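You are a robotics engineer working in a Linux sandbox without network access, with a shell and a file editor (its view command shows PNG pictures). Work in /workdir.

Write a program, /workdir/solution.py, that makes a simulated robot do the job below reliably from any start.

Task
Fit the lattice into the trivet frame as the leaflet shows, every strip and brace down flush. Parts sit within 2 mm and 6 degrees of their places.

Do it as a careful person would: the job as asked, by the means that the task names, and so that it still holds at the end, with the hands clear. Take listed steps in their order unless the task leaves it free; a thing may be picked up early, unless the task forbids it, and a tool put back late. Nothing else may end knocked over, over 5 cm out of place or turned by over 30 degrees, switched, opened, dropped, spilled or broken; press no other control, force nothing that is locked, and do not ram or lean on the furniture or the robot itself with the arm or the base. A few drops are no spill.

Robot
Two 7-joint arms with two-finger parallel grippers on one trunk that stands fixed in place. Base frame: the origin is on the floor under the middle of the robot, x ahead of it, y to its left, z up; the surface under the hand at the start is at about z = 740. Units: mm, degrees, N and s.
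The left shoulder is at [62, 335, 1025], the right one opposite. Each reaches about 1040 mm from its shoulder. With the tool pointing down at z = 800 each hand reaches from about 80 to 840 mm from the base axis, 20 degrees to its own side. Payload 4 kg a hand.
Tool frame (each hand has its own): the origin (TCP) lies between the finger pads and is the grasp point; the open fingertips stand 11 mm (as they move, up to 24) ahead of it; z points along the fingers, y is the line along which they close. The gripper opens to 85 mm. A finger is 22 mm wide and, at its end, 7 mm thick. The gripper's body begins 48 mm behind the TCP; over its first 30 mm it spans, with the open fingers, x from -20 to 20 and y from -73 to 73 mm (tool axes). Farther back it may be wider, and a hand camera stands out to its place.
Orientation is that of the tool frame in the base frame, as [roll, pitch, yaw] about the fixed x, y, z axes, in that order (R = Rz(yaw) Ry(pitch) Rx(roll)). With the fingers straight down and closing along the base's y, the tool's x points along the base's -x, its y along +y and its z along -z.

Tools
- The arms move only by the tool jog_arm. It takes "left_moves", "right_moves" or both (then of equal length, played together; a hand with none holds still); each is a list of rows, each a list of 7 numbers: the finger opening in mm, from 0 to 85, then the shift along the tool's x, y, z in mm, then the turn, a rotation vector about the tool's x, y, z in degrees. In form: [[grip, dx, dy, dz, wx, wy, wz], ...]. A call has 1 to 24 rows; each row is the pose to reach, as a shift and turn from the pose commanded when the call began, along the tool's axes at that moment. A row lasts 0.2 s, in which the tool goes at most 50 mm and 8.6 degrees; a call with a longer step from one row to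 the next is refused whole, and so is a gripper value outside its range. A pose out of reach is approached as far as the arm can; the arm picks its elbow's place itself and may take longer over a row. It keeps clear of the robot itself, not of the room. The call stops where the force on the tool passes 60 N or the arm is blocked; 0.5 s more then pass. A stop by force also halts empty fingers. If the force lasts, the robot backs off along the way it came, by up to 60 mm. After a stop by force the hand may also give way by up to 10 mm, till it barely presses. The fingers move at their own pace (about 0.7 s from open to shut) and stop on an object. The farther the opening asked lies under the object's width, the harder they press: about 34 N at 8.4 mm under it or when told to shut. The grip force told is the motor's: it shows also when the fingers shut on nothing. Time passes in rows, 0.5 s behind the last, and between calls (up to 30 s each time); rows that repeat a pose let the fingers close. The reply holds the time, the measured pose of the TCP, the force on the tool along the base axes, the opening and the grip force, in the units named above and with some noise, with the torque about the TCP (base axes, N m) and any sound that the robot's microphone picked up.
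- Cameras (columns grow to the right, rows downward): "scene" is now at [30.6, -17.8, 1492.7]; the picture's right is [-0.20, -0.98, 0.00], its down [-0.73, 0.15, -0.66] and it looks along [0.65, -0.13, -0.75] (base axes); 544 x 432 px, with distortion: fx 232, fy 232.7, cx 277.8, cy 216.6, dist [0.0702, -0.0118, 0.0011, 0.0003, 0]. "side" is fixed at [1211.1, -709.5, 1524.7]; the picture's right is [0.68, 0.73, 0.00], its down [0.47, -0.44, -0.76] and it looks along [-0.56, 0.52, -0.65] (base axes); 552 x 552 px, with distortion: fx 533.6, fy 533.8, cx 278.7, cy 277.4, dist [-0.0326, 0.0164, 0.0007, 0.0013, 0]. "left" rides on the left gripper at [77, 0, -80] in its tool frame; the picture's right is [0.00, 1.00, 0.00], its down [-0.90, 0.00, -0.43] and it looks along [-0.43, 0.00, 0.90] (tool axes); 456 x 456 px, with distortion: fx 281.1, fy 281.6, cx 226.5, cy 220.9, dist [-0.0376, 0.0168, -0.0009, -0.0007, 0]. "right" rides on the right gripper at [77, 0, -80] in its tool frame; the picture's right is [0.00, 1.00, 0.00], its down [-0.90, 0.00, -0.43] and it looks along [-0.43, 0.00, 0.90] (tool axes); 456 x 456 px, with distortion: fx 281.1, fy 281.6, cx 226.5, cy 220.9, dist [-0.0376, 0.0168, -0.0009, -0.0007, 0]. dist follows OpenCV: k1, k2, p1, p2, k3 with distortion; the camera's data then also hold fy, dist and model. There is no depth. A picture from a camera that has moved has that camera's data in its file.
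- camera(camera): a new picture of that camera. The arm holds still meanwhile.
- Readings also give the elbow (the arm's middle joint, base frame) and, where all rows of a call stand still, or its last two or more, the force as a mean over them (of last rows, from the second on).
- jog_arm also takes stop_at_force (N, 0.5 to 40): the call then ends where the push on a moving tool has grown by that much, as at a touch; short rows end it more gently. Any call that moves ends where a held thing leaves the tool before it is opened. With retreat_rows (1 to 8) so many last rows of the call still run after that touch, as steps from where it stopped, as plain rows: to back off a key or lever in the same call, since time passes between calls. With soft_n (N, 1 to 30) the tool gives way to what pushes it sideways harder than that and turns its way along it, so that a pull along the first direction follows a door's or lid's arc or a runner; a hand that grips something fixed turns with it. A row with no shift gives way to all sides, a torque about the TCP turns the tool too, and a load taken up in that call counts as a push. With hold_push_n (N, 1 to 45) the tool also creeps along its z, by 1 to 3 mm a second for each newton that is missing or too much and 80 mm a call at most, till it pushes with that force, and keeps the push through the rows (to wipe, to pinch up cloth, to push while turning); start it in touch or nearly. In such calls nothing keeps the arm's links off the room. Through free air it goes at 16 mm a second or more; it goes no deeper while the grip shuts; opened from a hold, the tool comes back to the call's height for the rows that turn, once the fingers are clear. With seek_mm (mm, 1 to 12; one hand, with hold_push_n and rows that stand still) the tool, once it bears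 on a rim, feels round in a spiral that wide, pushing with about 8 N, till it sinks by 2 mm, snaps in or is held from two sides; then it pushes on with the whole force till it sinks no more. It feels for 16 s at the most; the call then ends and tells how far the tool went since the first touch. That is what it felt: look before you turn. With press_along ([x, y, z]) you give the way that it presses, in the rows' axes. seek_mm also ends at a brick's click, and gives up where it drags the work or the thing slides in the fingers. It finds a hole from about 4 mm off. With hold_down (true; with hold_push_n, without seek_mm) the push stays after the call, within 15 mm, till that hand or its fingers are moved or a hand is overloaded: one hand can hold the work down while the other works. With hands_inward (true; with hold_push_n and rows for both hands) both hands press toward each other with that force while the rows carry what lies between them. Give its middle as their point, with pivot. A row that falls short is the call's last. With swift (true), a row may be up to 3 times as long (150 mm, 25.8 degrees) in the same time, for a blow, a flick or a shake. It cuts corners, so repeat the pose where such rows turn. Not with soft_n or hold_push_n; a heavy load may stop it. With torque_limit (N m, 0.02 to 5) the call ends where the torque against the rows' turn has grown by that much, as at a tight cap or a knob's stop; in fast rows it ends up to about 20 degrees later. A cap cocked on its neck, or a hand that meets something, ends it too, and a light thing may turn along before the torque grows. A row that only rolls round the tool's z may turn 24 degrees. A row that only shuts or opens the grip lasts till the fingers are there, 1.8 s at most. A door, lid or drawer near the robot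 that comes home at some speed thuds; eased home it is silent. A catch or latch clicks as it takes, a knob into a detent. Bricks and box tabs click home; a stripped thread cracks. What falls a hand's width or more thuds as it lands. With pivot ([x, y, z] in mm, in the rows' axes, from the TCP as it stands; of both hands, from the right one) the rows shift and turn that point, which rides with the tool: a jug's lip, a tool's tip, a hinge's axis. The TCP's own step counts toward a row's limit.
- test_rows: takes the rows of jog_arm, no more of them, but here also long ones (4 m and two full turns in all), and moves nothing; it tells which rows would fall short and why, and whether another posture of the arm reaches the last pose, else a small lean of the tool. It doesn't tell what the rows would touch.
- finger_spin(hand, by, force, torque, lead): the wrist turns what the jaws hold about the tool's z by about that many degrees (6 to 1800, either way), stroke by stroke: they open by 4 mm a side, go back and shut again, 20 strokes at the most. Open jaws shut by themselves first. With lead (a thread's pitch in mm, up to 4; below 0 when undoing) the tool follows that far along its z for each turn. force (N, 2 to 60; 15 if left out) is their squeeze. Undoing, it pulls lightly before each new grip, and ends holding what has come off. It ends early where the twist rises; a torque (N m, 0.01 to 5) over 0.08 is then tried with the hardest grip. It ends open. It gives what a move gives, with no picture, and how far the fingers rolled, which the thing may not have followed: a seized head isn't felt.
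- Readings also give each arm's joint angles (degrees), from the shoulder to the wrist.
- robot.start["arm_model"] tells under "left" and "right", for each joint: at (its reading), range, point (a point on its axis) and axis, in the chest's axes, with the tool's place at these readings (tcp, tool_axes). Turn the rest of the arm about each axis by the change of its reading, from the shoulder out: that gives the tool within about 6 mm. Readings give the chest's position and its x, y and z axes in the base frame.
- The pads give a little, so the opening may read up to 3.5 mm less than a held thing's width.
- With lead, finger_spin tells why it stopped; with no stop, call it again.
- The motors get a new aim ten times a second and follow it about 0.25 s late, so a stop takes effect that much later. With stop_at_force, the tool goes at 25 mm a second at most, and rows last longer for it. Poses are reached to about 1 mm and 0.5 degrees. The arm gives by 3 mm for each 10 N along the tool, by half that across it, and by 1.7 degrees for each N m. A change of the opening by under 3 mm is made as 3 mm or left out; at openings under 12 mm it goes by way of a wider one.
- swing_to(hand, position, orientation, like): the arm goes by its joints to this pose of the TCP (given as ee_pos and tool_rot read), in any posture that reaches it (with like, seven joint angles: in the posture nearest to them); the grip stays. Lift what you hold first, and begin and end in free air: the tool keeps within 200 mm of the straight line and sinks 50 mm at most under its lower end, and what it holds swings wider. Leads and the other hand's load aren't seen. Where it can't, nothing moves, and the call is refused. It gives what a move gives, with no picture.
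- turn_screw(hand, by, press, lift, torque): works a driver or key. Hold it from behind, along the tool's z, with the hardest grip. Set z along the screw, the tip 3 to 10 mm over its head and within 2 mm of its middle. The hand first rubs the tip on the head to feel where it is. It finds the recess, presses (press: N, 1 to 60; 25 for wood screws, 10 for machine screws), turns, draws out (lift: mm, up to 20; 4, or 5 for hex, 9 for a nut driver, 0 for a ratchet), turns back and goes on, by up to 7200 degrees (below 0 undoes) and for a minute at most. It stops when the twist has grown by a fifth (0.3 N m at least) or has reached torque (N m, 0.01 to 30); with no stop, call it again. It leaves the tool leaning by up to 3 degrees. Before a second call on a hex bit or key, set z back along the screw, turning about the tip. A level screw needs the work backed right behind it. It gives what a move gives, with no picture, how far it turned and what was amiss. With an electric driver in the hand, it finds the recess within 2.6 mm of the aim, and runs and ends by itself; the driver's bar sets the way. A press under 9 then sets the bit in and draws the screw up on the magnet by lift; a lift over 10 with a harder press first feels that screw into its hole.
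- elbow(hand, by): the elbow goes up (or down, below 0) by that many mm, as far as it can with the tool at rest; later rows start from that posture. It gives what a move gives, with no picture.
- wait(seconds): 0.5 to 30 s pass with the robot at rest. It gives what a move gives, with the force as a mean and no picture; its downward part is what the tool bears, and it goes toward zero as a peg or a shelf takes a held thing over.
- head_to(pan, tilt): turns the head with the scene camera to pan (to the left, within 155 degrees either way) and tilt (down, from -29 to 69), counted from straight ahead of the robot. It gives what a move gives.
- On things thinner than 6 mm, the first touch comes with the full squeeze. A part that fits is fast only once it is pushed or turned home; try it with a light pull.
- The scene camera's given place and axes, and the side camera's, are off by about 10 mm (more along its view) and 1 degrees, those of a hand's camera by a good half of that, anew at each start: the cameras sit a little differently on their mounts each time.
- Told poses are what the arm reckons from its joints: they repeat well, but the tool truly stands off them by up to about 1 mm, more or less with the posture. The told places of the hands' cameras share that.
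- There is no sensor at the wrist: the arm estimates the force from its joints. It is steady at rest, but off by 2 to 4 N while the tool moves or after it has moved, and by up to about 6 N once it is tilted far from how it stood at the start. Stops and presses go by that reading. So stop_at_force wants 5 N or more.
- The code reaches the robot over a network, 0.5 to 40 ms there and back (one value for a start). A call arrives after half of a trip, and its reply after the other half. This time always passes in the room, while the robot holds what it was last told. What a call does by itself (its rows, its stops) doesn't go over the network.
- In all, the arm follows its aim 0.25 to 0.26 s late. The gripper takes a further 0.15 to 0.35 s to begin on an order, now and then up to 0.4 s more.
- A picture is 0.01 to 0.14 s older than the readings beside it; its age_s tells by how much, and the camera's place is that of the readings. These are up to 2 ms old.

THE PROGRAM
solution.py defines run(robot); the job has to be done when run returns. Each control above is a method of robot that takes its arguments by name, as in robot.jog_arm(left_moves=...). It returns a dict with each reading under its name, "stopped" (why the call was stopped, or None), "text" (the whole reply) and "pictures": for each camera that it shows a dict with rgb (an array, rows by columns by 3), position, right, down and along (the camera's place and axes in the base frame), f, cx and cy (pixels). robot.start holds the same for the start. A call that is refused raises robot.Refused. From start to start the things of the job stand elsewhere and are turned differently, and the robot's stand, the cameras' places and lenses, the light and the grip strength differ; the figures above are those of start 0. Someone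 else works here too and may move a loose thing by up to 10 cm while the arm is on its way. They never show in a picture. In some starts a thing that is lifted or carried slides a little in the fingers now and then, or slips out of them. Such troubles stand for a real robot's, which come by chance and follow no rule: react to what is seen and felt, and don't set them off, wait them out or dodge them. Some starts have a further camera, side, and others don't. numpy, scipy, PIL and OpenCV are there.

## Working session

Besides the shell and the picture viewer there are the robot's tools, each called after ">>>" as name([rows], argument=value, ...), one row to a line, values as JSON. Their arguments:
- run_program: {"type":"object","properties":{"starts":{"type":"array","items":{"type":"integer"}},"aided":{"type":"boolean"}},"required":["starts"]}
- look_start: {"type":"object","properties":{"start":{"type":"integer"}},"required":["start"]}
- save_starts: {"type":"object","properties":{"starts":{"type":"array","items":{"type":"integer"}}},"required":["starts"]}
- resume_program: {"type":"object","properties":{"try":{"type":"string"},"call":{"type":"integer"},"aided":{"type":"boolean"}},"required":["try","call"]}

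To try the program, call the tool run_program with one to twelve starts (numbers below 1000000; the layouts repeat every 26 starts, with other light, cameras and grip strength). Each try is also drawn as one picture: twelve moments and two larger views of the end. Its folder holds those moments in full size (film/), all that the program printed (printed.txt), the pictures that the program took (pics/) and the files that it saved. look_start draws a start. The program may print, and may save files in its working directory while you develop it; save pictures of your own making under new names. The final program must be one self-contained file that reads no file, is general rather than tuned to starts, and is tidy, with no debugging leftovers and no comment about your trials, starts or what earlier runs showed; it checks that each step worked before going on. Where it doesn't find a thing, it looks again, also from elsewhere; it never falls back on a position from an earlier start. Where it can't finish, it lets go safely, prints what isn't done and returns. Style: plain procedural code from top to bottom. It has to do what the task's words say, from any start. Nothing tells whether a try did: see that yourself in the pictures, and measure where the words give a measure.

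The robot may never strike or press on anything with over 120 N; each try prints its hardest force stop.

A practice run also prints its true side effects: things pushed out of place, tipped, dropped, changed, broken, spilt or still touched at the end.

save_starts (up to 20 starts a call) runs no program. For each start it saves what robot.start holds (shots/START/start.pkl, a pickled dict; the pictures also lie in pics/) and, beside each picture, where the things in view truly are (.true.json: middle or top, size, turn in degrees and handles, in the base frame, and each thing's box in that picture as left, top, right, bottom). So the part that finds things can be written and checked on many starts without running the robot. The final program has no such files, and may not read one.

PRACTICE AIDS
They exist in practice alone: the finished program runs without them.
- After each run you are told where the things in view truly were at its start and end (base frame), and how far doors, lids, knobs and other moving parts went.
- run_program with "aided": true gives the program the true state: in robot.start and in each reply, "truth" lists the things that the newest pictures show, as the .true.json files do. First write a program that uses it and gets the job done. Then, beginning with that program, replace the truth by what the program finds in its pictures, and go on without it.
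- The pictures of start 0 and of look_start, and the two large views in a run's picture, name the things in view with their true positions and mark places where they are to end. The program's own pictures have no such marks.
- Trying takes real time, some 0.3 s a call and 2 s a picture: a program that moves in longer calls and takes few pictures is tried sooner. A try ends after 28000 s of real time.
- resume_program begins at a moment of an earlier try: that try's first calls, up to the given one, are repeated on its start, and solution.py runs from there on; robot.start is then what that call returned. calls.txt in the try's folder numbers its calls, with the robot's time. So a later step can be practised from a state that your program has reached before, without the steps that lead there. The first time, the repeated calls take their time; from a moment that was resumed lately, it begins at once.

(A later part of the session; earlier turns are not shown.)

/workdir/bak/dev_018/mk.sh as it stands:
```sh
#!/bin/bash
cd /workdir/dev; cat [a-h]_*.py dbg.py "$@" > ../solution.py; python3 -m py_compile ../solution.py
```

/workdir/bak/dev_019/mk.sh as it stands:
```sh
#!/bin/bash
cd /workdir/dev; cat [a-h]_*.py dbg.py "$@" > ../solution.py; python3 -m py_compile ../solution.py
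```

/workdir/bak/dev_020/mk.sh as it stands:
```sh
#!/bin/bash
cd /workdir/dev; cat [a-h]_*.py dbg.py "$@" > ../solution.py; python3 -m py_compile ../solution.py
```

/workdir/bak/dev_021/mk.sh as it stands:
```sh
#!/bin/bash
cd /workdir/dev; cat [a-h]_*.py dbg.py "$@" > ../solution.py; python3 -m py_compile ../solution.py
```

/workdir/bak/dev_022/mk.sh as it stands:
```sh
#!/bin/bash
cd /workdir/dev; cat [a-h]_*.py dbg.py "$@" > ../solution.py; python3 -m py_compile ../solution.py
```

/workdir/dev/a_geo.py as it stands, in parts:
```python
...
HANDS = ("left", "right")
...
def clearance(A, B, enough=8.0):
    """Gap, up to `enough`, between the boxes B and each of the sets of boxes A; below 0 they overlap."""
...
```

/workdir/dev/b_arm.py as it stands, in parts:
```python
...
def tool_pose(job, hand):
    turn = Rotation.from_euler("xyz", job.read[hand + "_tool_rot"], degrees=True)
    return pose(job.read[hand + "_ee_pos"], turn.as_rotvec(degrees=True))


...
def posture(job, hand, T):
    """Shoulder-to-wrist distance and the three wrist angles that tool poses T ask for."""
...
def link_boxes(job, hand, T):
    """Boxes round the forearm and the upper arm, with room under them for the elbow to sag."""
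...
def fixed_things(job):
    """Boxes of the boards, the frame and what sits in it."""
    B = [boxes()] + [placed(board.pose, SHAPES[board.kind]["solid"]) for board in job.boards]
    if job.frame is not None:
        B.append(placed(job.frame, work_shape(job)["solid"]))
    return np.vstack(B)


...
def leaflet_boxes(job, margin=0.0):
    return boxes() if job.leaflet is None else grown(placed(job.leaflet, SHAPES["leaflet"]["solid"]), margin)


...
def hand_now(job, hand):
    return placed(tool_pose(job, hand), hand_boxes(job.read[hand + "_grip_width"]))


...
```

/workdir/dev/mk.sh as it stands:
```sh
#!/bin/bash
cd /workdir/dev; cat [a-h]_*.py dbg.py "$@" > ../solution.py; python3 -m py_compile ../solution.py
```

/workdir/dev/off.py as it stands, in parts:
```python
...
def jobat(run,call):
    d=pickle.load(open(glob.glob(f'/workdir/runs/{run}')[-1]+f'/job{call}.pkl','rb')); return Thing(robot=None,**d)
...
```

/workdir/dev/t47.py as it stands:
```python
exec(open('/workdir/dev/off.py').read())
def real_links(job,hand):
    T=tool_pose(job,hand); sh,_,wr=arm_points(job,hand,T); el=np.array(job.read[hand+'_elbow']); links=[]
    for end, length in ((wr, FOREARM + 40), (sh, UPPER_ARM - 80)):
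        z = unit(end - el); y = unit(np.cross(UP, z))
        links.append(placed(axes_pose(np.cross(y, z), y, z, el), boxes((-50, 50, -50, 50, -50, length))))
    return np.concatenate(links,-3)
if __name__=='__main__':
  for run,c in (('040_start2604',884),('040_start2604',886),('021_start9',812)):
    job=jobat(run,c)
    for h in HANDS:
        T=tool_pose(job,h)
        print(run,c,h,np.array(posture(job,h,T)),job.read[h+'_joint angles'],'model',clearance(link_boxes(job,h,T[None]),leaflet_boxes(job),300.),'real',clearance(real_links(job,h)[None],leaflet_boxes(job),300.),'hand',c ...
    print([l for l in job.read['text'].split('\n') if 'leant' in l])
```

View /workdir/v.png

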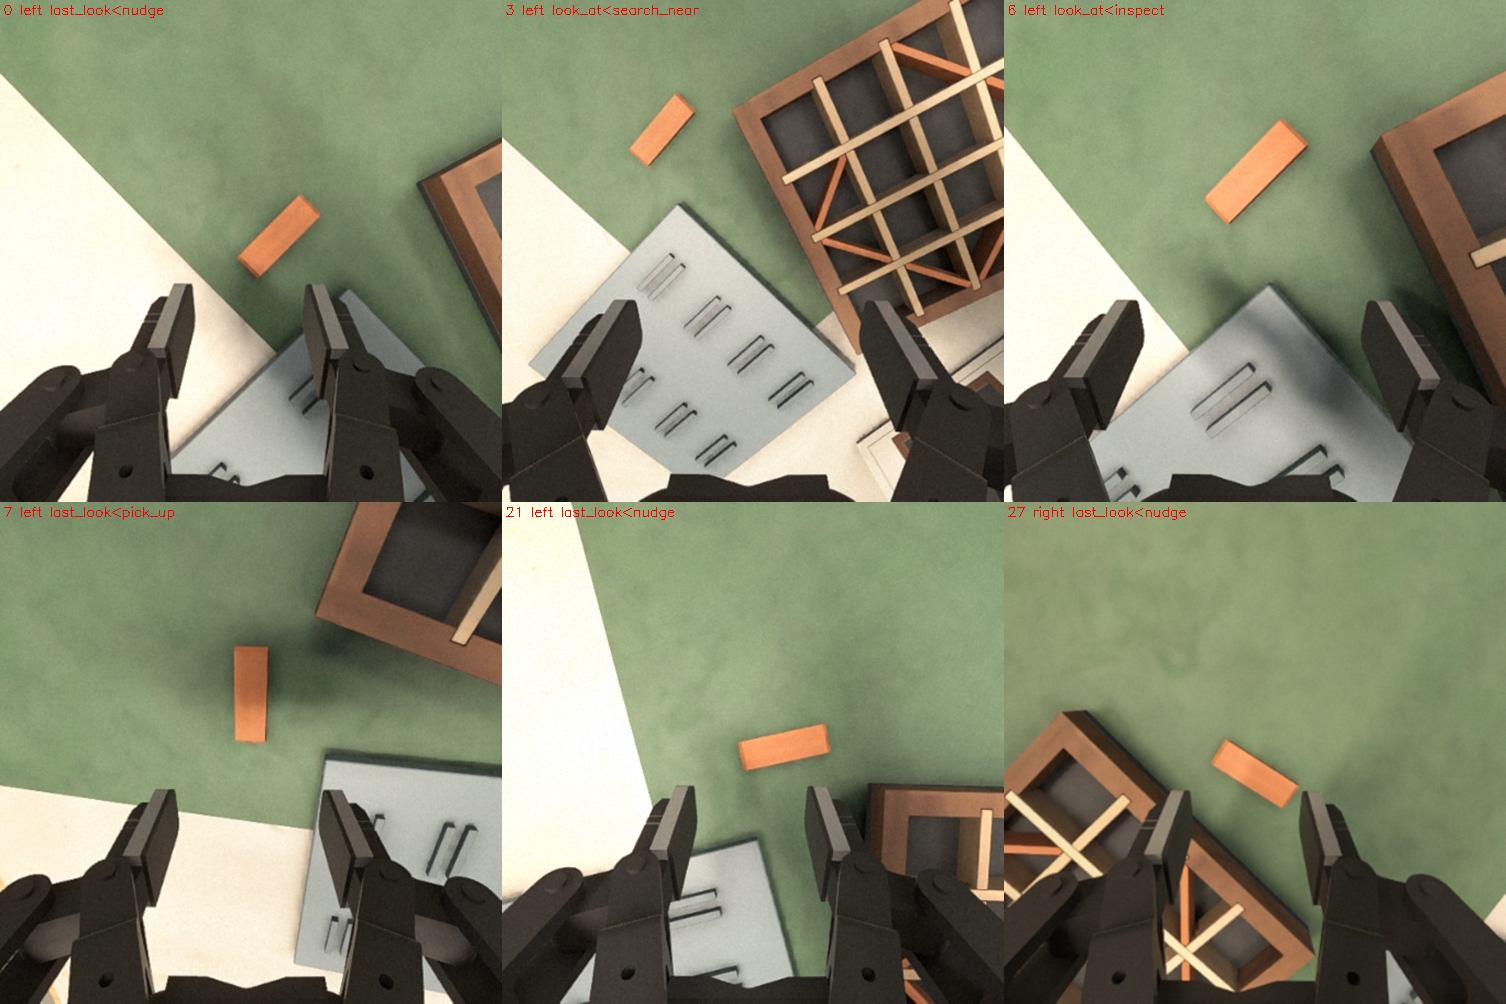

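```bash
cd /workdir && export OMP_NUM_THREADS=1 && cat > dev/t52.py <<'E'
__name__='x'; exec(open('/workdir/dev/t47.py').read())
job=jobat('041_start2604',890)
print(job.read['text'])
for h in HANDS:
    T=tool_pose(job,h); print(h,np.array(posture(job,h,T)),clearance(real_links(job,h)[None],leaflet_boxes(job),300.),clearance(link_boxes(job,h,T[None]),leaflet_boxes(job),300.),clearance(hand_now(job,h)[None],leaflet_boxes(job),300.),clearance(hand_now(job,h)[None],fixed_things(job),300.))
print(clearance(np.vstack([real_links(job,'left'),hand_now(job,'left')])[None],np.vstack([real_links(job,'right'),hand_now(job,'right')]),300.))
E
python3 dev/t52.py; grep -h -A3 "^NUDGE" runs/0[2-4]*/log.txt | cut -c1-170 | grep -v "last look" | grep -v '^--$' | tail -50
```

```text
clock: 1184.9
left_ee_pos: [811.7, 127.9, 771.5]
left_tool_rot: [-179.7, -23.8, -45.0]
left_contact_force: [-0.9, 1.8, -0.5]
left_wrist_torque: [-0.53, -0.2, 0.0]
left_grip_width: 0.0
left_finger_force: 34.1
left_joint angles: [10.8, 67.1, 3.1, 48.2, -22.2, 46.8, 47.6]
left_elbow: [441.8, 262.9, 1187.9]
right_ee_pos: [519.5, -539.7, 959.7]
right_tool_rot: [-180.0, -0.2, -0.2]
right_contact_force: [-0.8, 0.2, -1.6]
right_wrist_torque: [0.21, -0.07, -0.07]
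right_grip_width: 60.2
right_finger_force: 0.0
right_joint angles: [-10.4, 31.2, 23.4, 82.4, -12.8, 68.8, 35.2]
right_elbow: [276.0, -375.9, 1383.0]
left joints allow a turn about the tool's z of: [150.0, -240.0]
chest position: [0.0, 0.1, 1024.9]
chest axes: [[1.0, 0.0, 0.0], [0.0, 1.0, 0.0], [0.0, 0.0, 1.0]]
head pan, tilt: [-8.1, 49.9]
stops so far: 1, the hardest at 60 N
stopped in row 11 (left hand): the force on the tool passed its limit at 60 N (the readings are from after the stop); the commanded pose is now the measured one
left [672.79   8.33  45.47  32.82] [90.94] [75.32] [253.01] [28.93]
right [560.14 -19.05  70.09  -8.72] [187.31] [195.04] [247.13] [183.99]
[300.]
  bearing -0.18567997980017026 F=[-0.6, -0.9, 7.5] w=0.0 ff=12.4
  drawn -0.285679979800193 F=[-2.6, -2.7, 6.5] w=0.0 ff=13.2 [ 0.55  0.08 -2.82 -0.09  0.2   0.1 ]
NUDGE brace [534.93 326.67 742.41] left [-180.65   65.28    0.  ] [-252.9    46.09    0.  ] [537.15 325.73 771.43  -6.21  23.18  15.  ]
  bearing -0.3381272452130588 F=[-2.0, 0.6, 6.1] w=0.0 ff=26.7
  drawn -2.638127245213127 F=[-0.9, 2.8, 0.0] w=0.0 ff=23.0 [ 0.35 -0.16 -0.55  0.18  0.    0.18]
NUDGE brace [537.6  170.88 742.68] right [-2.98 31.7   0.  ] [-51.28 101.43   0.  ] [541.54 156.97 770.6    7.73  -2.07  75.  ]
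  bearing -0.66014096610661 F=[-0.4, -0.1, 5.0] w=0.0 ff=16.4
  drawn -1.5601409661065873 F=[-1.1, -0.4, 5.3] w=0.0 ff=20.7 [ 0.13  0.02 -1.44 -0.13 -0.3   0.2 ]
NUDGE brace [ 707.34 -181.94  742.33] right [ 28.84 -34.9    0.  ] [ 31.25 -66.05   0.  ] [ 703.25 -176.99  768.96    0.     -0.     90.  ]
  bearing -0.7036219330559561 F=[-1.6, -0.4, 4.4] w=0.0 ff=32.1
  drawn -1.1036219330559334 F=[-0.8, 2.0, 3.3] w=0.0 ff=30.4 [ 0.37 -0.09 -1.9  -0.1   0.1   0.  ]
NUDGE brace [ 730.42 -235.5   739.45] right [  3.86 -23.86   0.  ] [  7.1 -35.9   0. ] [ 726.97 -214.18  766.08    0.     -0.     75.  ]
  bearing 2.0180350919758894 F=[-1.7, 0.4, 5.8] w=0.0 ff=29.9
  drawn 1.9180350919758666 F=[-1.7, 3.1, 4.4] w=0.0 ff=29.5 [ 1.73  0.35 -2.92  0.    0.2  -0.2 ]
NUDGE cross [ 498.84 -296.51  742.15] right [-34.88 -95.45   0.  ] [ -61.83 -115.99    0.  ] [ 509.84 -275.86  771.44    0.     32.     -0.  ]
  bearing 0.11718679020236777 F=[-1.9, -1.1, 8.7] w=0.0 ff=32.0
  drawn 0.11718679020236777 F=[1.9, 0.8, 8.0] w=0.0 ff=31.5 [ 0.22 -1.28 -3.81  0.19  0.2  -0.17]
NUDGE brace [ 706.41 -181.27  740.39] right [ 18.99 -39.16   0.  ] [ 37.24 -66.46   0.  ] [ 707.69 -174.23  768.32   -4.     -6.93  -30.  ]
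  bearing 1.1794568880116003 F=[-2.1, -0.6, 4.3] w=0.0 ff=30.0
  drawn 0.779456888011623 F=[-1.0, 1.1, 5.0] w=0.0 ff=29.7 [-0.3  -1.21 -1.84  0.19 -0.2   0.1 ]
NUDGE brace [777.69 233.91 742.31] left [ 16.83 -29.34  -0.  ] [ 21.47 -85.89   0.  ] [ 775.94  244.58  771.04    4.14  -15.45 -165.  ]
  bearing -0.1067423399732661 F=[-2.0, 0.5, 4.6] w=0.0 ff=34.0
  drawn -0.20674233997328884 F=[-0.5, 2.9, 3.3] w=0.0 ff=34.3 [-1.92  2.12 -2.36 -0.   -0.1  -0.  ]
NUDGE brace [796.89 161.31 742.31] left [-17.02  26.2    0.  ] [ 21.7  -18.37   0.  ] [805.95 152.17 771.04  -4.14 -15.45 -15.  ]
  bearing -0.09292883817067832 F=[-2.5, 1.4, 3.7] w=0.0 ff=33.8
  drawn -0.2929288381706101 F=[-2.6, 1.5, 5.2] w=0.0 ff=33.8 [ 0.67 -0.78 -2.62  0.13 -0.   -0.1 ]
NUDGE brace [777.   342.51 741.55] left [10.48 94.63 -0.  ] [-26.39 109.47   0.  ] [ 779.99  326.69  769.47    5.66   -5.66 -135.  ]
  bearing -0.6741199478090039 F=[-0.1, -0.4, 3.1] w=0.0 ff=29.9
  drawn -0.37411994780893565 F=[2.2, -1.4, 2.6] w=0.0 ff=29.4 [-1.75 -1.21 -2.41  0.37 -0.2  -0.2 ]
NUDGE brace [703.8  454.87 742.44] left [15.44 17.79 -0.  ] [15.71 25.88  0.  ] [ 705.4   455.9   770.36    5.66   -5.66 -135.  ]
  bearing -0.3766589148510775 F=[1.0, 0.7, 7.5] w=0.0 ff=20.7
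  drawn -0.07665891485112297 F=[1.8, -2.5, 5.7] w=0.0 ff=20.9 [-1.15 -1.77 -3.8   0.3   0.   -0.  ]
NUDGE brace [778.4  243.48 742.14] left [ 37.87 125.71  -0.  ] [-25.8  154.58   0.  ] [ 778.34  233.97  770.86    8.    -13.86 -150.  ]
  bearing -0.27288813508710064 F=[-2.4, 0.8, 5.3] w=0.0 ff=30.8
  drawn -0.27288813508710064 F=[0.1, 0.9, 4.8] w=0.0 ff=30.7 [-2.22 -0.58 -3.24 -0.03 -0.2  -0.1 ]
NUDGE brace [779.01 375.31 741.46] left [-2.   47.41 -0.  ] [-46.83  86.56   0.  ] [786.47 349.57 769.38  -4.    -6.93 -30.  ]
  bearing 0.32131248144628444 F=[-2.3, 0.7, 5.8] w=0.0 ff=15.1
  drawn 0.32131248144628444 F=[0.8, -2.9, 6.7] w=0.0 ff=15.1 [ 3.15 -0.26 -2.91  0.19  0.2   0.1 ]
NUDGE brace [541.8  135.91 742.7 ] right [-34.18  57.03   0.  ] [-58.64  72.27   0.  ] [545.98 118.75 770.62   2.07   7.73 -15.  ]
  bearing -0.319452218787319 F=[-1.9, 0.9, 5.8] w=0.0 ff=22.9
  drawn -0.41945221878722805 F=[1.9, 0.1, 7.0] w=0.0 ff=22.9 [ 1.37 -1.01 -2.8   0.21  0.2   0.1 ]
NUDGE brace [815.54 147.54 742.31] left [ -55.37 -258.87   -0.  ] [ -56.75 -277.37    0.  ] [820.24 168.57 771.33 -16.97 -16.97 -45.  ]
  bearing -0.3040562467086829 F=[-2.6, 1.9, 4.5] w=0.0 ff=34.1
STOP stopped in row 11 (left hand): the force on the tool passed its limit at 60 N (the readings are from after the stop); the commanded pose is now the measured one
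NUDGE brace [814.13 110.25 742.63] left [   5.69 -108.27   -0.  ] [ -75.36 -256.31   -0.  ] [813.25 131.28 771.65  -6.21 -23.18 -15.  ]
  bearing -0.6143476620623005 F=[-1.5, 1.1, 3.6] w=0.0 ff=34.1
  drawn -1.814347662062346 F=[-1.5, 1.0, -1.0] w=0.0 ff=34.2 [ 1.09  0.48 -0.81  0.06  0.2   0.09]
NUDGE brace [795.94 -45.12 742.31] right [-25.13 -36.57  -0.  ] [ -57.25 -100.25   -0.  ] [805.16 -34.68 771.04   8.   -13.86  30.  ]
  bearing -0.6378421818656079 F=[-0.7, -0.3, 2.4] w=0.0 ff=34.0
  drawn -0.43784218186556245 F=[1.4, 2.1, 2.2] w=0.0 ff=34.1 [ 2.56 -0.56 -2.97 -0.02  0.4  -0.29]
```

```bash
cd /workdir && bash dev/mk.sh && cp -r dev bak/dev_042
```

```text
(no output)
```

>>> run_program(starts=[2622,2623,2624,2625,2626,2627,2628,2629,2630,2631,2632,2633])

```text
start 2622: the program ran to its end; ended at 1109 s after 862 calls; force stops 0; side effects: none; picture: runs/042_start2622/film.png
truly, at the start (base frame, mm): trivet frame middle [730.0, -111.0, 754.0], turned -86.0 degrees; bearer strip middle [755.0, -395.0, 760.0], turned 90.0 degrees; cross strip middle [623.0, -395.0, 760.0], turned 90.0 degrees; bearer strip middle [711.0, -395.0, 760.0], turned 90.0 degrees; cross strip middle [661.0, -272.0, 749.0], turned 178.0 degrees; bearer strip middle [667.0, -395.0, 760.0], turned 90.0 degrees; cross strip middle [497.0, -456.0, 758.0], turned -41.0 degrees; cherry brace middle [753.0, 91.0, 760.0], turned -92.0 degrees; cherry brace middle [688.0, 217.0, 760.0], turned -161.0 degrees; cherry brace middle [666.0, 134.0, 760.0], turned 4.0 degrees; cherry brace middle [588.0, 65.0, 760.0], turned 37.0 degrees; cherry brace middle [600.0, 136.0, 760.0], turned -85.0 degrees; cherry brace middle [720.0, 249.0, 749.0], turned 178.0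 degrees; cherry brace middle [635.0, 188.0, 760.0], turned 90.0 degrees; cherry brace middle [556.0, 177.0, 760.0], turned 130.0 degrees; brace board middle [660.0, 140.0, 748.0], turned 90.0 degrees
truly, at the end (base frame, mm): trivet frame middle [725.0, -109.0, 754.0], turned -86.0 degrees; bearer strip middle [679.0, -112.0, 759.0], turned 94.0 degrees; cross strip middle [725.0, -109.0, 759.0], turned -176.0 degrees; bearer strip middle [771.0, -106.0, 759.0], turned 94.0 degrees; cross strip middle [722.0, -63.0, 759.0], turned -176.0 degrees; bearer strip middle [725.0, -109.0, 759.0], turned 94.0 degrees; cross strip middle [728.0, -155.0, 759.0], turned 4.0 degrees; cherry brace middle [655.0, -91.0, 759.0], turned -131.0 degrees; cherry brace middle [697.0, -42.0, 759.0], turned -131.0 degrees; cherry brace middle [658.0, -137.0, 759.0], turned -41.0 degrees; cherry brace middle [753.0, -176.0, 759.0], turned 48.0 degrees; cherry brace middle [706.0, -179.0, 759.0], turned -41.0 degrees; cherry brace middle [793.0, -82.0, 759.0], turned 139.0 degrees; cherry brace middle [743.0, -39.0, 759.0], turned 139.0 degrees; cherry brace middle [796.0, -128.0, 759.0], turned -131.0 degrees; strip board middle [645.0, -395.0, 748.0], turned 90.0 degrees
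Done: all strips and braces sit flush in the frame.

start 2623: the program ran to its end; ended at 1274 s after 941 calls; force stops 0; side effects: none; picture: runs/042_start2623/film.png
truly, at the start (base frame, mm): trivet frame middle [765.0, 39.0, 754.0], turned 166.0 degrees; bearer strip middle [755.0, -245.0, 760.0], turned 90.0 degrees; cross strip middle [623.0, -245.0, 760.0], turned 90.0 degrees; bearer strip middle [711.0, -245.0, 760.0], turned 90.0 degrees; cross strip middle [579.0, -245.0, 760.0], turned 90.0 degrees; bearer strip middle [667.0, -245.0, 760.0], turned 90.0 degrees; cross strip middle [552.0, -328.0, 760.0], turned -95.0 degrees; cherry brace middle [757.0, 321.0, 760.0], turned 48.0 degrees; cherry brace middle [694.0, 300.0, 760.0], turned 179.0 degrees; cherry brace middle [596.0, 320.0, 760.0], turned 155.0 degrees; cherry brace middle [581.0, 229.0, 760.0], turned -16.0 degrees; cherry brace middle [727.0, 380.0, 760.0], turned -35.0 degrees; cherry brace middle [684.0, 347.0, 760.0], turned 86.0 degrees; cherry brace middle [776.0, 400.0, 749.0], turned 99.0 degrees; cherry brace middle [704.0, 185.0, 742.0], turned -4.0 degrees; blue cloth middle [377.0, 458.0, 759.0], its own corners [[423.0, 411.0, 741.0], [466.0, 482.0, 759.0], [284.0, 501.0, 741.0], [287.0, 357.0, 741.0]], 27% lying open
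truly, at the end (base frame, mm): trivet frame middle [760.0, 39.0, 754.0], turned 167.0 degrees; bearer strip middle [770.0, 84.0, 759.0], turned -13.0 degrees; cross strip middle [715.0, 50.0, 759.0], turned -103.0 degrees; bearer strip middle [749.0, -6.0, 759.0], turned -13.0 degrees; cross strip middle [805.0, 29.0, 759.0], turned 77.0 degrees; bearer strip middle [760.0, 39.0, 759.0], turned -13.0 degrees; cross strip middle [760.0, 39.0, 759.0], turned 77.0 degrees; cherry brace middle [721.0, -23.0, 759.0], turned 122.0 degrees; cherry brace middle [798.0, 101.0, 759.0], turned 122.0 degrees; cherry brace middle [698.0, 77.0, 759.0], turned 32.0 degrees; cherry brace middle [753.0, 111.0, 759.0], turned -148.0 degrees; cherry brace middle [687.0, 32.0, 759.0], turned -58.0 degrees; cherry brace middle [766.0, -33.0, 759.0], turned 32.0 degrees; cherry brace middle [832.0, 46.0, 759.0], turned 122.0 degrees; cherry brace middle [822.0, 2.0, 759.0], turned 32.0 degrees; blue cloth middle [377.0, 458.0, 759.0], its own corners [[423.0, 411.0, 741.0], [466.0, 482.0, 759.0], [284.0, 501.0, 741.0], [287.0, 357.0, 741.0]], 27% lying open
Done: all strips and braces sit flush in the frame.

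start 2624: the program ran to its end; ended at 1312 s after 937 calls; force stops 0; side effects: none; picture: runs/042_start2624/film.png
truly, at the start (base frame, mm): trivet frame middle [720.0, -19.0, 754.0], turned -74.0 degrees; bearer strip middle [755.0, -295.0, 760.0], turned 90.0 degrees; cross strip middle [623.0, -295.0, 760.0], turned 90.0 degrees; bearer strip middle [711.0, -295.0, 760.0], turned 90.0 degrees; cross strip middle [579.0, -295.0, 760.0], turned 90.0 degrees; bearer strip middle [660.0, -271.0, 760.0], turned -74.0 degrees; cross strip middle [535.0, -295.0, 760.0], turned 90.0 degrees; cherry brace middle [735.0, 192.0, 760.0], turned 90.0 degrees; cherry brace middle [780.0, 186.0, 742.0], turned 80.0 degrees; cherry brace middle [663.0, 308.0, 760.0], turned 88.0 degrees; cherry brace middle [691.0, 161.0, 760.0], turned 12.0 degrees; cherry brace middle [612.0, 361.0, 748.0], turned 130.0 degrees; cherry brace middle [707.0, 333.0, 760.0], turned -76.0 degrees; cherry brace middle [617.0, 247.0, 760.0], turned -100.0 degrees; cherry brace middle [556.0, 235.0, 760.0], turned 50.0 degrees; trivet leaflet middle [392.0, -6.0, 873.0], turned 89.0 degrees
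truly, at the end (base frame, mm): trivet frame middle [716.0, -18.0, 754.0], turned -74.0 degrees; bearer strip middle [761.0, -5.0, 759.0], turned 106.0 degrees; cross strip middle [729.0, -62.0, 759.0], turned -164.0 degrees; bearer strip middle [672.0, -30.0, 759.0], turned 106.0 degrees; cross strip middle [716.0, -17.0, 759.0], turned -164.0 degrees; bearer strip middle [717.0, -17.0, 759.0], turned -74.0 degrees; cross strip middle [704.0, 27.0, 759.0], turned -164.0 degrees; cherry brace middle [676.0, 43.0, 759.0], turned 61.0 degrees; cherry brace middle [777.0, 23.0, 759.0], turned 150.0 degrees; cherry brace middle [720.0, 55.0, 759.0], turned 150.0 degrees; cherry brace middle [789.0, -21.0, 759.0], turned 60.0 degrees; cherry brace middle [644.0, -14.0, 759.0], turned 60.0 degrees; cherry brace middle [657.0, -58.0, 759.0], turned -29.0 degrees; cherry brace middle [713.0, -90.0, 759.0], turned -30.0 degrees; cherry brace middle [757.0, -77.0, 759.0], turned 61.0 degrees; blue cloth middle [377.0, 408.0, 759.0], its own corners [[423.0, 361.0, 741.0], [466.0, 432.0, 759.0], [284.0, 451.0, 741.0], [287.0, 307.0, 741.0]], 27% lying open
Done: all strips and braces sit flush in the frame.

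start 2625: the program ran to its end; ended at 1490 s after 1051 calls; force stops 0; side effects: none; picture: runs/042_start2625/film.png
truly, at the start (base frame, mm): trivet frame middle [709.0, -91.0, 754.0], turned 96.0 degrees; bearer strip middle [805.0, -345.0, 760.0], turned 90.0 degrees; cross strip middle [673.0, -345.0, 760.0], turned 90.0 degrees; bearer strip middle [761.0, -345.0, 760.0], turned 90.0 degrees; cross strip middle [629.0, -345.0, 760.0], turned 90.0 degrees; bearer strip middle [717.0, -345.0, 760.0], turned 90.0 degrees; cross strip middle [546.0, -399.0, 758.0], turned -128.0 degrees; cherry brace middle [785.0, 142.0, 760.0], turned 90.0 degrees; cherry brace middle [828.0, 150.0, 749.0], turned 86.0 degrees; cherry brace middle [761.0, 233.0, 760.0], turned -104.0 degrees; cherry brace middle [590.0, 211.0, 742.0], turned -101.0 degrees; cherry brace middle [741.0, 176.0, 760.0], turned 173.0 degrees; cherry brace middle [741.0, 318.0, 749.0], turned 132.0 degrees; cherry brace middle [809.0, 255.0, 760.0], turned 98.0 degrees; cherry brace middle [711.0, 69.0, 742.0], turned -160.0 degrees; trivet leaflet middle [444.0, -66.0, 873.0], turned 91.0 degrees
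truly, at the end (base frame, mm): trivet frame middle [705.0, -88.0, 754.0], turned 96.0 degrees; bearer strip middle [751.0, -84.0, 759.0], turned 96.0 degrees; cross strip middle [705.0, -88.0, 759.0], turned -174.0 degrees; bearer strip middle [705.0, -88.0, 759.0], turned 96.0 degrees; cross strip middle [701.0, -43.0, 759.0], turned 6.0 degrees; bearer strip middle [659.0, -93.0, 759.0], turned 96.0 degrees; cross strip middle [710.0, -134.0, 759.0], turned -174.0 degrees; cherry brace middle [776.0, -104.0, 759.0], turned 51.0 degrees; cherry brace middle [634.0, -73.0, 759.0], turned -130.0 degrees; cherry brace middle [735.0, -154.0, 759.0], turned 50.0 degrees; cherry brace middle [772.0, -58.0, 759.0], turned 141.0 degrees; cherry brace middle [639.0, -118.0, 759.0], turned 141.0 degrees; cherry brace middle [689.0, -159.0, 759.0], turned 141.0 degrees; cherry brace middle [721.0, -17.0, 759.0], turned 141.0 degrees; cherry brace middle [675.0, -22.0, 759.0], turned 51.0 degrees; blue cloth middle [427.0, 358.0, 759.0], its own corners [[473.0, 311.0, 741.0], [516.0, 382.0, 759.0], [334.0, 401.0, 741.0], [337.0, 257.0, 741.0]], 27% lying open
Trouble: a part slipped out of the right hand.
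Trouble: a part slipped out of the right hand.
Trouble: the fingers missed a cross.
Trouble: a part slipped out of the right hand.
Done: all strips and braces sit flush in the frame.

start 2626: the program ran to its end; ended at 1282 s after 939 calls; force stops 0; side effects: none; picture: runs/042_start2626/film.png
truly, at the start (base frame, mm): trivet frame middle [755.0, -129.0, 754.0], turned 167.0 degrees; bearer strip middle [755.0, -395.0, 760.0], turned 90.0 degrees; cross strip middle [494.0, -472.0, 743.0], turned -86.0 degrees; bearer strip middle [711.0, -395.0, 760.0], turned 90.0 degrees; cross strip middle [579.0, -395.0, 760.0], turned 90.0 degrees; bearer strip middle [667.0, -395.0, 760.0], turned 90.0 degrees; cross strip middle [535.0, -395.0, 760.0], turned 90.0 degrees; cherry brace middle [711.0, 94.0, 760.0], turned 75.0 degrees; cherry brace middle [791.0, 203.0, 742.0], turned 137.0 degrees; cherry brace middle [635.0, 92.0, 760.0], turned 90.0 degrees; cherry brace middle [574.0, 133.0, 760.0], turned -163.0 degrees; cherry brace middle [754.0, 149.0, 760.0], turned -8.0 degrees; cherry brace middle [647.0, 157.0, 760.0], turned -167.0 degrees; cherry brace middle [682.0, 258.0, 742.0], turned -158.0 degrees; cherry brace middle [585.0, 237.0, 760.0], turned -173.0 degrees; strip board middle [645.0, -395.0, 748.0], turned 90.0 degrees
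truly, at the end (base frame, mm): trivet frame middle [672.0, -128.0, 754.0], turned 170.0 degrees; bearer strip middle [672.0, -128.0, 759.0], turned -10.0 degrees; cross strip middle [717.0, -136.0, 759.0], turned -100.0 degrees; bearer strip middle [664.0, -173.0, 759.0], turned -10.0 degrees; cross strip middle [672.0, -128.0, 759.0], turned 80.0 degrees; bearer strip middle [680.0, -83.0, 759.0], turned -10.0 degrees; cross strip middle [627.0, -120.0, 759.0], turned -100.0 degrees; cherry brace middle [637.0, -192.0, 759.0], turned -55.0 degrees; cherry brace middle [682.0, -201.0, 759.0], turned -145.0 degrees; cherry brace middle [600.0, -139.0, 759.0], turned -55.0 degrees; cherry brace middle [662.0, -56.0, 759.0], turned -145.0 degrees; cherry brace middle [744.0, -118.0, 759.0], turned -55.0 degrees; cherry brace middle [608.0, -94.0, 759.0], turned -145.0 degrees; cherry brace middle [736.0, -163.0, 759.0], turned -145.0 degrees; cherry brace middle [707.0, -64.0, 759.0], turned 125.0 degrees; strip board middle [645.0, -395.0, 748.0], turned 90.0 degrees
Trouble: the frame is no longer where it was.
Done: all strips and braces sit flush in the frame.

start 2627: the program ran to its end; ended at 1246 s after 948 calls; force stops 0; side effects: none; picture: runs/042_start2627/film.png
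truly, at the start (base frame, mm): trivet frame middle [780.0, 19.0, 754.0], turned 7.0 degrees; bearer strip middle [755.0, -245.0, 760.0], turned 90.0 degrees; cross strip middle [623.0, -245.0, 760.0], turned 90.0 degrees; bearer strip middle [711.0, -245.0, 760.0], turned 90.0 degrees; cross strip middle [579.0, -245.0, 760.0], turned 90.0 degrees; bearer strip middle [667.0, -245.0, 760.0], turned 90.0 degrees; cross strip middle [493.0, -320.0, 752.0], turned -51.0 degrees; cherry brace middle [756.0, 266.0, 760.0], turned -42.0 degrees; cherry brace middle [693.0, 369.0, 760.0], turned -75.0 degrees; cherry brace middle [635.0, 242.0, 760.0], turned 90.0 degrees; cherry brace middle [585.0, 201.0, 760.0], turned 23.0 degrees; cherry brace middle [687.0, 308.0, 760.0], turned 152.0 degrees; cherry brace middle [776.0, 336.0, 742.0], turned -91.0 degrees; cherry brace middle [634.0, 374.0, 760.0], turned -26.0 degrees; cherry brace middle [542.0, 296.0, 749.0], turned -92.0 degrees; brace board middle [660.0, 290.0, 748.0], turned 90.0 degrees
truly, at the end (base frame, mm): trivet frame middle [774.0, 16.0, 754.0], turned 7.0 degrees; bearer strip middle [774.0, 15.0, 759.0], turned -173.0 degrees; cross strip middle [774.0, 16.0, 759.0], turned 97.0 degrees; bearer strip middle [769.0, 61.0, 759.0], turned -173.0 degrees; cross strip middle [729.0, 10.0, 759.0], turned 97.0 degrees; bearer strip middle [779.0, -30.0, 759.0], turned -173.0 degrees; cross strip middle [820.0, 21.0, 759.0], turned -83.0 degrees; cherry brace middle [805.0, -51.0, 759.0], turned -129.0 degrees; cherry brace middle [759.0, -56.0, 759.0], turned -38.0 degrees; cherry brace middle [708.0, -15.0, 759.0], turned 142.0 degrees; cherry brace middle [744.0, 82.0, 759.0], turned 52.0 degrees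; cherry brace middle [840.0, 46.0, 759.0], turned 142.0 degrees; cherry brace middle [846.0, 0.0, 759.0], turned -128.0 degrees; cherry brace middle [704.0, 31.0, 759.0], turned -128.0 degrees; cherry brace middle [789.0, 87.0, 759.0], turned -38.0 degrees; blue cloth middle [377.0, 458.0, 759.0], its own corners [[423.0, 411.0, 741.0], [466.0, 482.0, 759.0], [284.0, 501.0, 741.0], [287.0, 357.0, 741.0]], 27% lying open
Trouble: the brace does not sit in the fingers as it should.
Done: all strips and braces sit flush in the frame.

start 2628: the program ran to its end; ended at 1208 s after 910 calls; force stops 0; side effects: none; picture: runs/042_start2628/film.png
truly, at the start (base frame, mm): trivet frame middle [722.0, -92.0, 754.0], turned 98.0 degrees; bearer strip middle [755.0, -345.0, 760.0], turned 90.0 degrees; cross strip middle [623.0, -345.0, 760.0], turned 90.0 degrees; bearer strip middle [711.0, -345.0, 760.0], turned 90.0 degrees; cross strip middle [579.0, -345.0, 760.0], turned 90.0 degrees; bearer strip middle [667.0, -345.0, 760.0], turned 90.0 degrees; cross strip middle [540.0, -364.0, 761.0], turned -95.0 degrees; cherry brace middle [639.0, 304.0, 749.0], turned 3.0 degrees; cherry brace middle [754.0, 284.0, 760.0], turned 2.0 degrees; cherry brace middle [655.0, 189.0, 760.0], turned -117.0 degrees; cherry brace middle [675.0, 80.0, 749.0], turned -4.0 degrees; cherry brace middle [783.0, 166.0, 742.0], turned 112.0 degrees; cherry brace middle [695.0, 264.0, 760.0], turned -57.0 degrees; cherry brace middle [616.0, 260.0, 760.0], turned 93.0 degrees; cherry brace middle [592.0, 172.0, 760.0], turned 139.0 degrees; trivet leaflet middle [393.0, -104.0, 873.0], turned 89.0 degrees
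truly, at the end (base frame, mm): trivet frame middle [715.0, -90.0, 754.0], turned 98.0 degrees; bearer strip middle [715.0, -90.0, 759.0], turned 98.0 degrees; cross strip middle [722.0, -136.0, 759.0], turned -172.0 degrees; bearer strip middle [761.0, -84.0, 759.0], turned 98.0 degrees; cross strip middle [715.0, -90.0, 759.0], turned -172.0 degrees; bearer strip middle [670.0, -97.0, 759.0], turned 98.0 degrees; cross strip middle [709.0, -45.0, 759.0], turned 8.0 degrees; cherry brace middle [683.0, -25.0, 759.0], turned 53.0 degrees; cherry brace middle [702.0, -162.0, 759.0], turned -37.0 degrees; cherry brace middle [650.0, -123.0, 759.0], turned -37.0 degrees; cherry brace middle [644.0, -77.0, 759.0], turned -128.0 degrees; cherry brace middle [780.0, -58.0, 759.0], turned 142.0 degrees; cherry brace middle [729.0, -19.0, 759.0], turned -37.0 degrees; cherry brace middle [787.0, -103.0, 759.0], turned 53.0 degrees; cherry brace middle [748.0, -156.0, 759.0], turned -127.0 degrees; blue cloth middle [377.0, 358.0, 759.0], its own corners [[423.0, 311.0, 741.0], [466.0, 382.0, 759.0], [284.0, 401.0, 741.0], [287.0, 257.0, 741.0]], 27% lying open
Trouble: a part slipped out of the right hand.
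Done: all strips and braces sit flush in the frame.

start 2629: the program ran to its end; ended at 1338 s after 951 calls; force stops 0; side effects: none; picture: runs/042_start2629/film.png
truly, at the start (base frame, mm): trivet frame middle [710.0, -118.0, 754.0], turned -103.0 degrees; bearer strip middle [755.0, -395.0, 760.0], turned 90.0 degrees; cross strip middle [623.0, -395.0, 760.0], turned 90.0 degrees; bearer strip middle [711.0, -395.0, 760.0], turned 90.0 degrees; cross strip middle [536.0, -420.0, 760.0], turned 47.0 degrees; bearer strip middle [667.0, -395.0, 760.0], turned 90.0 degrees; cross strip middle [685.0, -284.0, 760.0], turned -180.0 degrees; cherry brace middle [697.0, 121.0, 760.0], turned -48.0 degrees; cherry brace middle [781.0, 248.0, 749.0], turned -81.0 degrees; cherry brace middle [635.0, 92.0, 760.0], turned 90.0 degrees; cherry brace middle [541.0, 230.0, 742.0], turned 101.0 degrees; cherry brace middle [783.0, 99.0, 749.0], turned 156.0 degrees; cherry brace middle [700.0, 275.0, 742.0], turned -33.0 degrees; cherry brace middle [596.0, 255.0, 756.0], turned -77.0 degrees; cherry brace middle [544.0, 65.0, 749.0], turned 89.0 degrees; brace board middle [660.0, 140.0, 748.0], turned 90.0 degrees
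truly, at the end (base frame, mm): trivet frame middle [705.0, -116.0, 754.0], turned -104.0 degrees; bearer strip middle [705.0, -116.0, 759.0], turned -104.0 degrees; cross strip middle [705.0, -116.0, 759.0], turned 167.0 degrees; bearer strip middle [750.0, -127.0, 759.0], turned 76.0 degrees; cross strip middle [716.0, -71.0, 759.0], turned -14.0 degrees; bearer strip middle [661.0, -105.0, 759.0], turned -104.0 degrees; cross strip middle [694.0, -161.0, 759.0], turned -14.0 degrees; cherry brace middle [633.0, -123.0, 759.0], turned -58.0 degrees; cherry brace middle [744.0, -55.0, 759.0], turned -59.0 degrees; cherry brace middle [711.0, -189.0, 759.0], turned -149.0 degrees; cherry brace middle [700.0, -44.0, 759.0], turned 32.0 degrees; cherry brace middle [644.0, -77.0, 759.0], turned -148.0 degrees; cherry brace middle [778.0, -110.0, 759.0], turned -58.0 degrees; cherry brace middle [666.0, -178.0, 759.0], turned 121.0 degrees; cherry brace middle [767.0, -155.0, 759.0], turned 31.0 degrees; strip board middle [645.0, -395.0, 748.0], turned 90.0 degrees
Trouble: a part slipped out of the right hand.
Trouble: a part slipped out of the right hand.
Trouble: a part slipped out of the right hand.
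Done: all strips and braces sit flush in the frame.

start 2630: the program ran to its end; ended at 1455 s after 1031 calls; force stops 0; side effects: none; picture: runs/042_start2630/film.png
truly, at the start (base frame, mm): trivet frame middle [746.0, -3.0, 754.0], turned 163.0 degrees; bearer strip middle [755.0, -295.0, 760.0], turned 90.0 degrees; cross strip middle [623.0, -295.0, 760.0], turned 90.0 degrees; bearer strip middle [711.0, -295.0, 760.0], turned 90.0 degrees; cross strip middle [599.0, -360.0, 760.0], turned -93.0 degrees; bearer strip middle [667.0, -295.0, 760.0], turned 90.0 degrees; cross strip middle [535.0, -295.0, 760.0], turned 90.0 degrees; cherry brace middle [735.0, 192.0, 760.0], turned 90.0 degrees; cherry brace middle [682.0, 238.0, 760.0], turned 101.0 degrees; cherry brace middle [778.0, 234.0, 742.0], turned -90.0 degrees; cherry brace middle [552.0, 131.0, 749.0], turned 102.0 degrees; cherry brace middle [611.0, 304.0, 760.0], turned 82.0 degrees; cherry brace middle [690.0, 321.0, 760.0], turned -35.0 degrees; cherry brace middle [606.0, 208.0, 760.0], turned -65.0 degrees; cherry brace middle [699.0, 144.0, 760.0], turned -174.0 degrees; trivet leaflet middle [390.0, -15.0, 873.0], turned 89.0 degrees
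truly, at the end (base frame, mm): trivet frame middle [743.0, 0.0, 754.0], turned 164.0 degrees; bearer strip middle [730.0, -44.0, 759.0], turned -16.0 degrees; cross strip middle [787.0, -13.0, 759.0], turned -106.0 degrees; bearer strip middle [755.0, 44.0, 759.0], turned 164.0 degrees; cross strip middle [698.0, 12.0, 759.0], turned 74.0 degrees; bearer strip middle [743.0, 0.0, 759.0], turned -16.0 degrees; cross strip middle [743.0, 0.0, 759.0], turned -106.0 degrees; cherry brace middle [683.0, 41.0, 759.0], turned 29.0 degrees; cherry brace middle [784.0, 60.0, 759.0], turned 119.0 degrees; cherry brace middle [815.0, 3.0, 759.0], turned 120.0 degrees; cherry brace middle [803.0, -41.0, 759.0], turned 29.0 degrees; cherry brace middle [702.0, -61.0, 759.0], turned 119.0 degrees; cherry brace middle [670.0, -4.0, 759.0], turned -61.0 degrees; cherry brace middle [740.0, 72.0, 759.0], turned -151.0 degrees; cherry brace middle [746.0, -73.0, 759.0], turned 30.0 degrees; blue cloth middle [377.0, 408.0, 759.0], its own corners [[423.0, 361.0, 741.0], [466.0, 432.0, 759.0], [284.0, 451.0, 741.0], [287.0, 307.0, 741.0]], 27% lying open
Done: all strips and braces sit flush in the frame.

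start 2631: the program ran to its end; ended at 1301 s after 960 calls; force stops 0; side effects: none; picture: runs/042_start2631/film.png
truly, at the start (base frame, mm): trivet frame middle [687.0, -30.0, 754.0], turned 76.0 degrees; bearer strip middle [755.0, -295.0, 760.0], turned 90.0 degrees; cross strip middle [623.0, -295.0, 760.0], turned 90.0 degrees; bearer strip middle [711.0, -295.0, 760.0], turned 90.0 degrees; cross strip middle [579.0, -295.0, 760.0], turned 90.0 degrees; bearer strip middle [667.0, -295.0, 760.0], turned 90.0 degrees; cross strip middle [535.0, -295.0, 760.0], turned 90.0 degrees; cherry brace middle [732.0, 345.0, 760.0], turned 97.0 degrees; cherry brace middle [676.0, 205.0, 760.0], turned 86.0 degrees; cherry brace middle [627.0, 208.0, 760.0], turned 86.0 degrees; cherry brace middle [570.0, 170.0, 760.0], turned -25.0 degrees; cherry brace middle [785.0, 305.0, 749.0], turned -129.0 degrees; cherry brace middle [678.0, 334.0, 760.0], turned 3.0 degrees; cherry brace middle [662.0, 278.0, 760.0], turned 73.0 degrees; cherry brace middle [545.0, 354.0, 742.0], turned 74.0 degrees; trivet leaflet middle [399.0, 65.0, 873.0], turned 94.0 degrees
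truly, at the end (base frame, mm): trivet frame middle [686.0, -25.0, 754.0], turned 75.0 degrees; bearer strip middle [686.0, -25.0, 759.0], turned -105.0 degrees; cross strip middle [697.0, 19.0, 759.0], turned -15.0 degrees; bearer strip middle [730.0, -37.0, 759.0], turned 75.0 degrees; cross strip middle [686.0, -25.0, 759.0], turned 165.0 degrees; bearer strip middle [641.0, -14.0, 759.0], turned -105.0 degrees; cross strip middle [674.0, -70.0, 759.0], turned 165.0 degrees; cherry brace middle [746.0, -65.0, 759.0], turned -149.0 degrees; cherry brace middle [725.0, 36.0, 759.0], turned -60.0 degrees; cherry brace middle [681.0, 47.0, 759.0], turned 31.0 degrees; cherry brace middle [691.0, -98.0, 759.0], turned 31.0 degrees; cherry brace middle [625.0, 14.0, 759.0], turned -149.0 degrees; cherry brace middle [646.0, -86.0, 759.0], turned -59.0 degrees; cherry brace middle [613.0, -30.0, 759.0], turned 120.0 degrees; cherry brace middle [758.0, -21.0, 759.0], turned 121.0 degrees; blue cloth middle [377.0, 408.0, 759.0], its own corners [[423.0, 361.0, 741.0], [466.0, 432.0, 759.0], [284.0, 451.0, 741.0], [287.0, 307.0, 741.0]], 27% lying open
Trouble: a part slipped out of the right hand.
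Done: all strips and braces sit flush in the frame.

start 2632: the program ran to its end; ended at 1387 s after 972 calls; force stops 0; side effects: none; picture: runs/042_start2632/film.png
truly, at the start (base frame, mm): trivet frame middle [730.0, 37.0, 754.0], turned -174.0 degrees; bearer strip middle [755.0, -245.0, 760.0], turned 90.0 degrees; cross strip middle [623.0, -245.0, 760.0], turned 90.0 degrees; bearer strip middle [711.0, -245.0, 760.0], turned 90.0 degrees; cross strip middle [579.0, -245.0, 760.0], turned 90.0 degrees; bearer strip middle [667.0, -245.0, 760.0], turned 90.0 degrees; cross strip middle [535.0, -245.0, 760.0], turned 90.0 degrees; cherry brace middle [781.0, 257.0, 742.0], turned 96.0 degrees; cherry brace middle [785.0, 350.0, 749.0], turned -91.0 degrees; cherry brace middle [604.0, 288.0, 760.0], turned 174.0 degrees; cherry brace middle [557.0, 385.0, 760.0], turned 2.0 degrees; cherry brace middle [680.0, 405.0, 742.0], turned 166.0 degrees; cherry brace middle [760.0, 376.0, 760.0], turned -77.0 degrees; cherry brace middle [687.0, 308.0, 760.0], turned -16.0 degrees; cherry brace middle [538.0, 359.0, 749.0], turned -155.0 degrees; trivet leaflet middle [400.0, 30.0, 873.0], turned 90.0 degrees
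truly, at the end (base frame, mm): trivet frame middle [725.0, 34.0, 754.0], turned -175.0 degrees; bearer strip middle [725.0, 34.0, 759.0], turned -175.0 degrees; cross strip middle [771.0, 38.0, 759.0], turned 95.0 degrees; bearer strip middle [721.0, 80.0, 759.0], turned -175.0 degrees; cross strip middle [725.0, 34.0, 759.0], turned 95.0 degrees; bearer strip middle [729.0, -12.0, 759.0], turned -175.0 degrees; cross strip middle [679.0, 30.0, 759.0], turned 95.0 degrees; cherry brace middle [792.0, 63.0, 759.0], turned -40.0 degrees; cherry brace middle [755.0, -33.0, 759.0], turned -129.0 degrees; cherry brace middle [655.0, 51.0, 759.0], turned 50.0 degrees; cherry brace middle [709.0, -37.0, 759.0], turned -40.0 degrees; cherry brace middle [742.0, 105.0, 759.0], turned -40.0 degrees; cherry brace middle [659.0, 5.0, 759.0], turned -40.0 degrees; cherry brace middle [696.0, 101.0, 759.0], turned -130.0 degrees; cherry brace middle [796.0, 17.0, 759.0], turned -130.0 degrees; blue cloth middle [377.0, 458.0, 759.0], its own corners [[423.0, 411.0, 741.0], [466.0, 482.0, 759.0], [284.0, 501.0, 741.0], [287.0, 357.0, 741.0]], 27% lying open
Done: all strips and braces sit flush in the frame.

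start 2633: the program ran to its end; ended at 1285 s after 950 calls; force stops 0; side effects: none; picture: runs/042_start2633/film.png
truly, at the start (base frame, mm): trivet frame middle [666.0, 89.0, 754.0], turned -173.0 degrees; bearer strip middle [755.0, -195.0, 760.0], turned 90.0 degrees; cross strip middle [491.0, -234.0, 743.0], turned 84.0 degrees; bearer strip middle [711.0, -195.0, 760.0], turned 90.0 degrees; cross strip middle [579.0, -195.0, 760.0], turned 90.0 degrees; bearer strip middle [634.0, -232.0, 760.0], turned -81.0 degrees; cross strip middle [535.0, -195.0, 760.0], turned 90.0 degrees; cherry brace middle [735.0, 292.0, 760.0], turned 90.0 degrees; cherry brace middle [729.0, 432.0, 760.0], turned 156.0 degrees; cherry brace middle [635.0, 292.0, 760.0], turned 90.0 degrees; cherry brace middle [585.0, 271.0, 760.0], turned 91.0 degrees; cherry brace middle [756.0, 343.0, 760.0], turned -3.0 degrees; cherry brace middle [625.0, 455.0, 749.0], turned 161.0 degrees; cherry brace middle [635.0, 388.0, 760.0], turned 90.0 degrees; cherry brace middle [533.0, 326.0, 742.0], turned -90.0 degrees; trivet leaflet middle [390.0, 84.0, 873.0], turned 92.0 degrees
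truly, at the end (base frame, mm): trivet frame middle [662.0, 83.0, 754.0], turned -173.0 degrees; bearer strip middle [657.0, 129.0, 759.0], turned -173.0 degrees; cross strip middle [708.0, 89.0, 759.0], turned 97.0 degrees; bearer strip middle [668.0, 37.0, 759.0], turned -173.0 degrees; cross strip middle [617.0, 78.0, 759.0], turned 97.0 degrees; bearer strip middle [662.0, 83.0, 759.0], turned 7.0 degrees; cross strip middle [662.0, 83.0, 759.0], turned 97.0 degrees; cherry brace middle [631.0, 149.0, 759.0], turned 52.0 degrees; cherry brace middle [597.0, 52.0, 759.0], turned 142.0 degrees; cherry brace middle [694.0, 17.0, 759.0], turned 52.0 degrees; cherry brace middle [591.0, 98.0, 759.0], turned 52.0 degrees; cherry brace middle [734.0, 68.0, 759.0], turned 52.0 degrees; cherry brace middle [728.0, 115.0, 759.0], turned 142.0 degrees; cherry brace middle [648.0, 12.0, 759.0], turned 141.0 degrees; cherry brace middle [677.0, 154.0, 759.0], turned 142.0 degrees; blue cloth middle [377.0, 508.0, 759.0], its own corners [[423.0, 461.0, 741.0], [466.0, 532.0, 759.0], [284.0, 551.0, 741.0], [287.0, 407.0, 741.0]], 27% lying open
Trouble: the fingers missed a cross.
Trouble: the fingers missed a brace.
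Done: all strips and braces sit flush in the frame.
```

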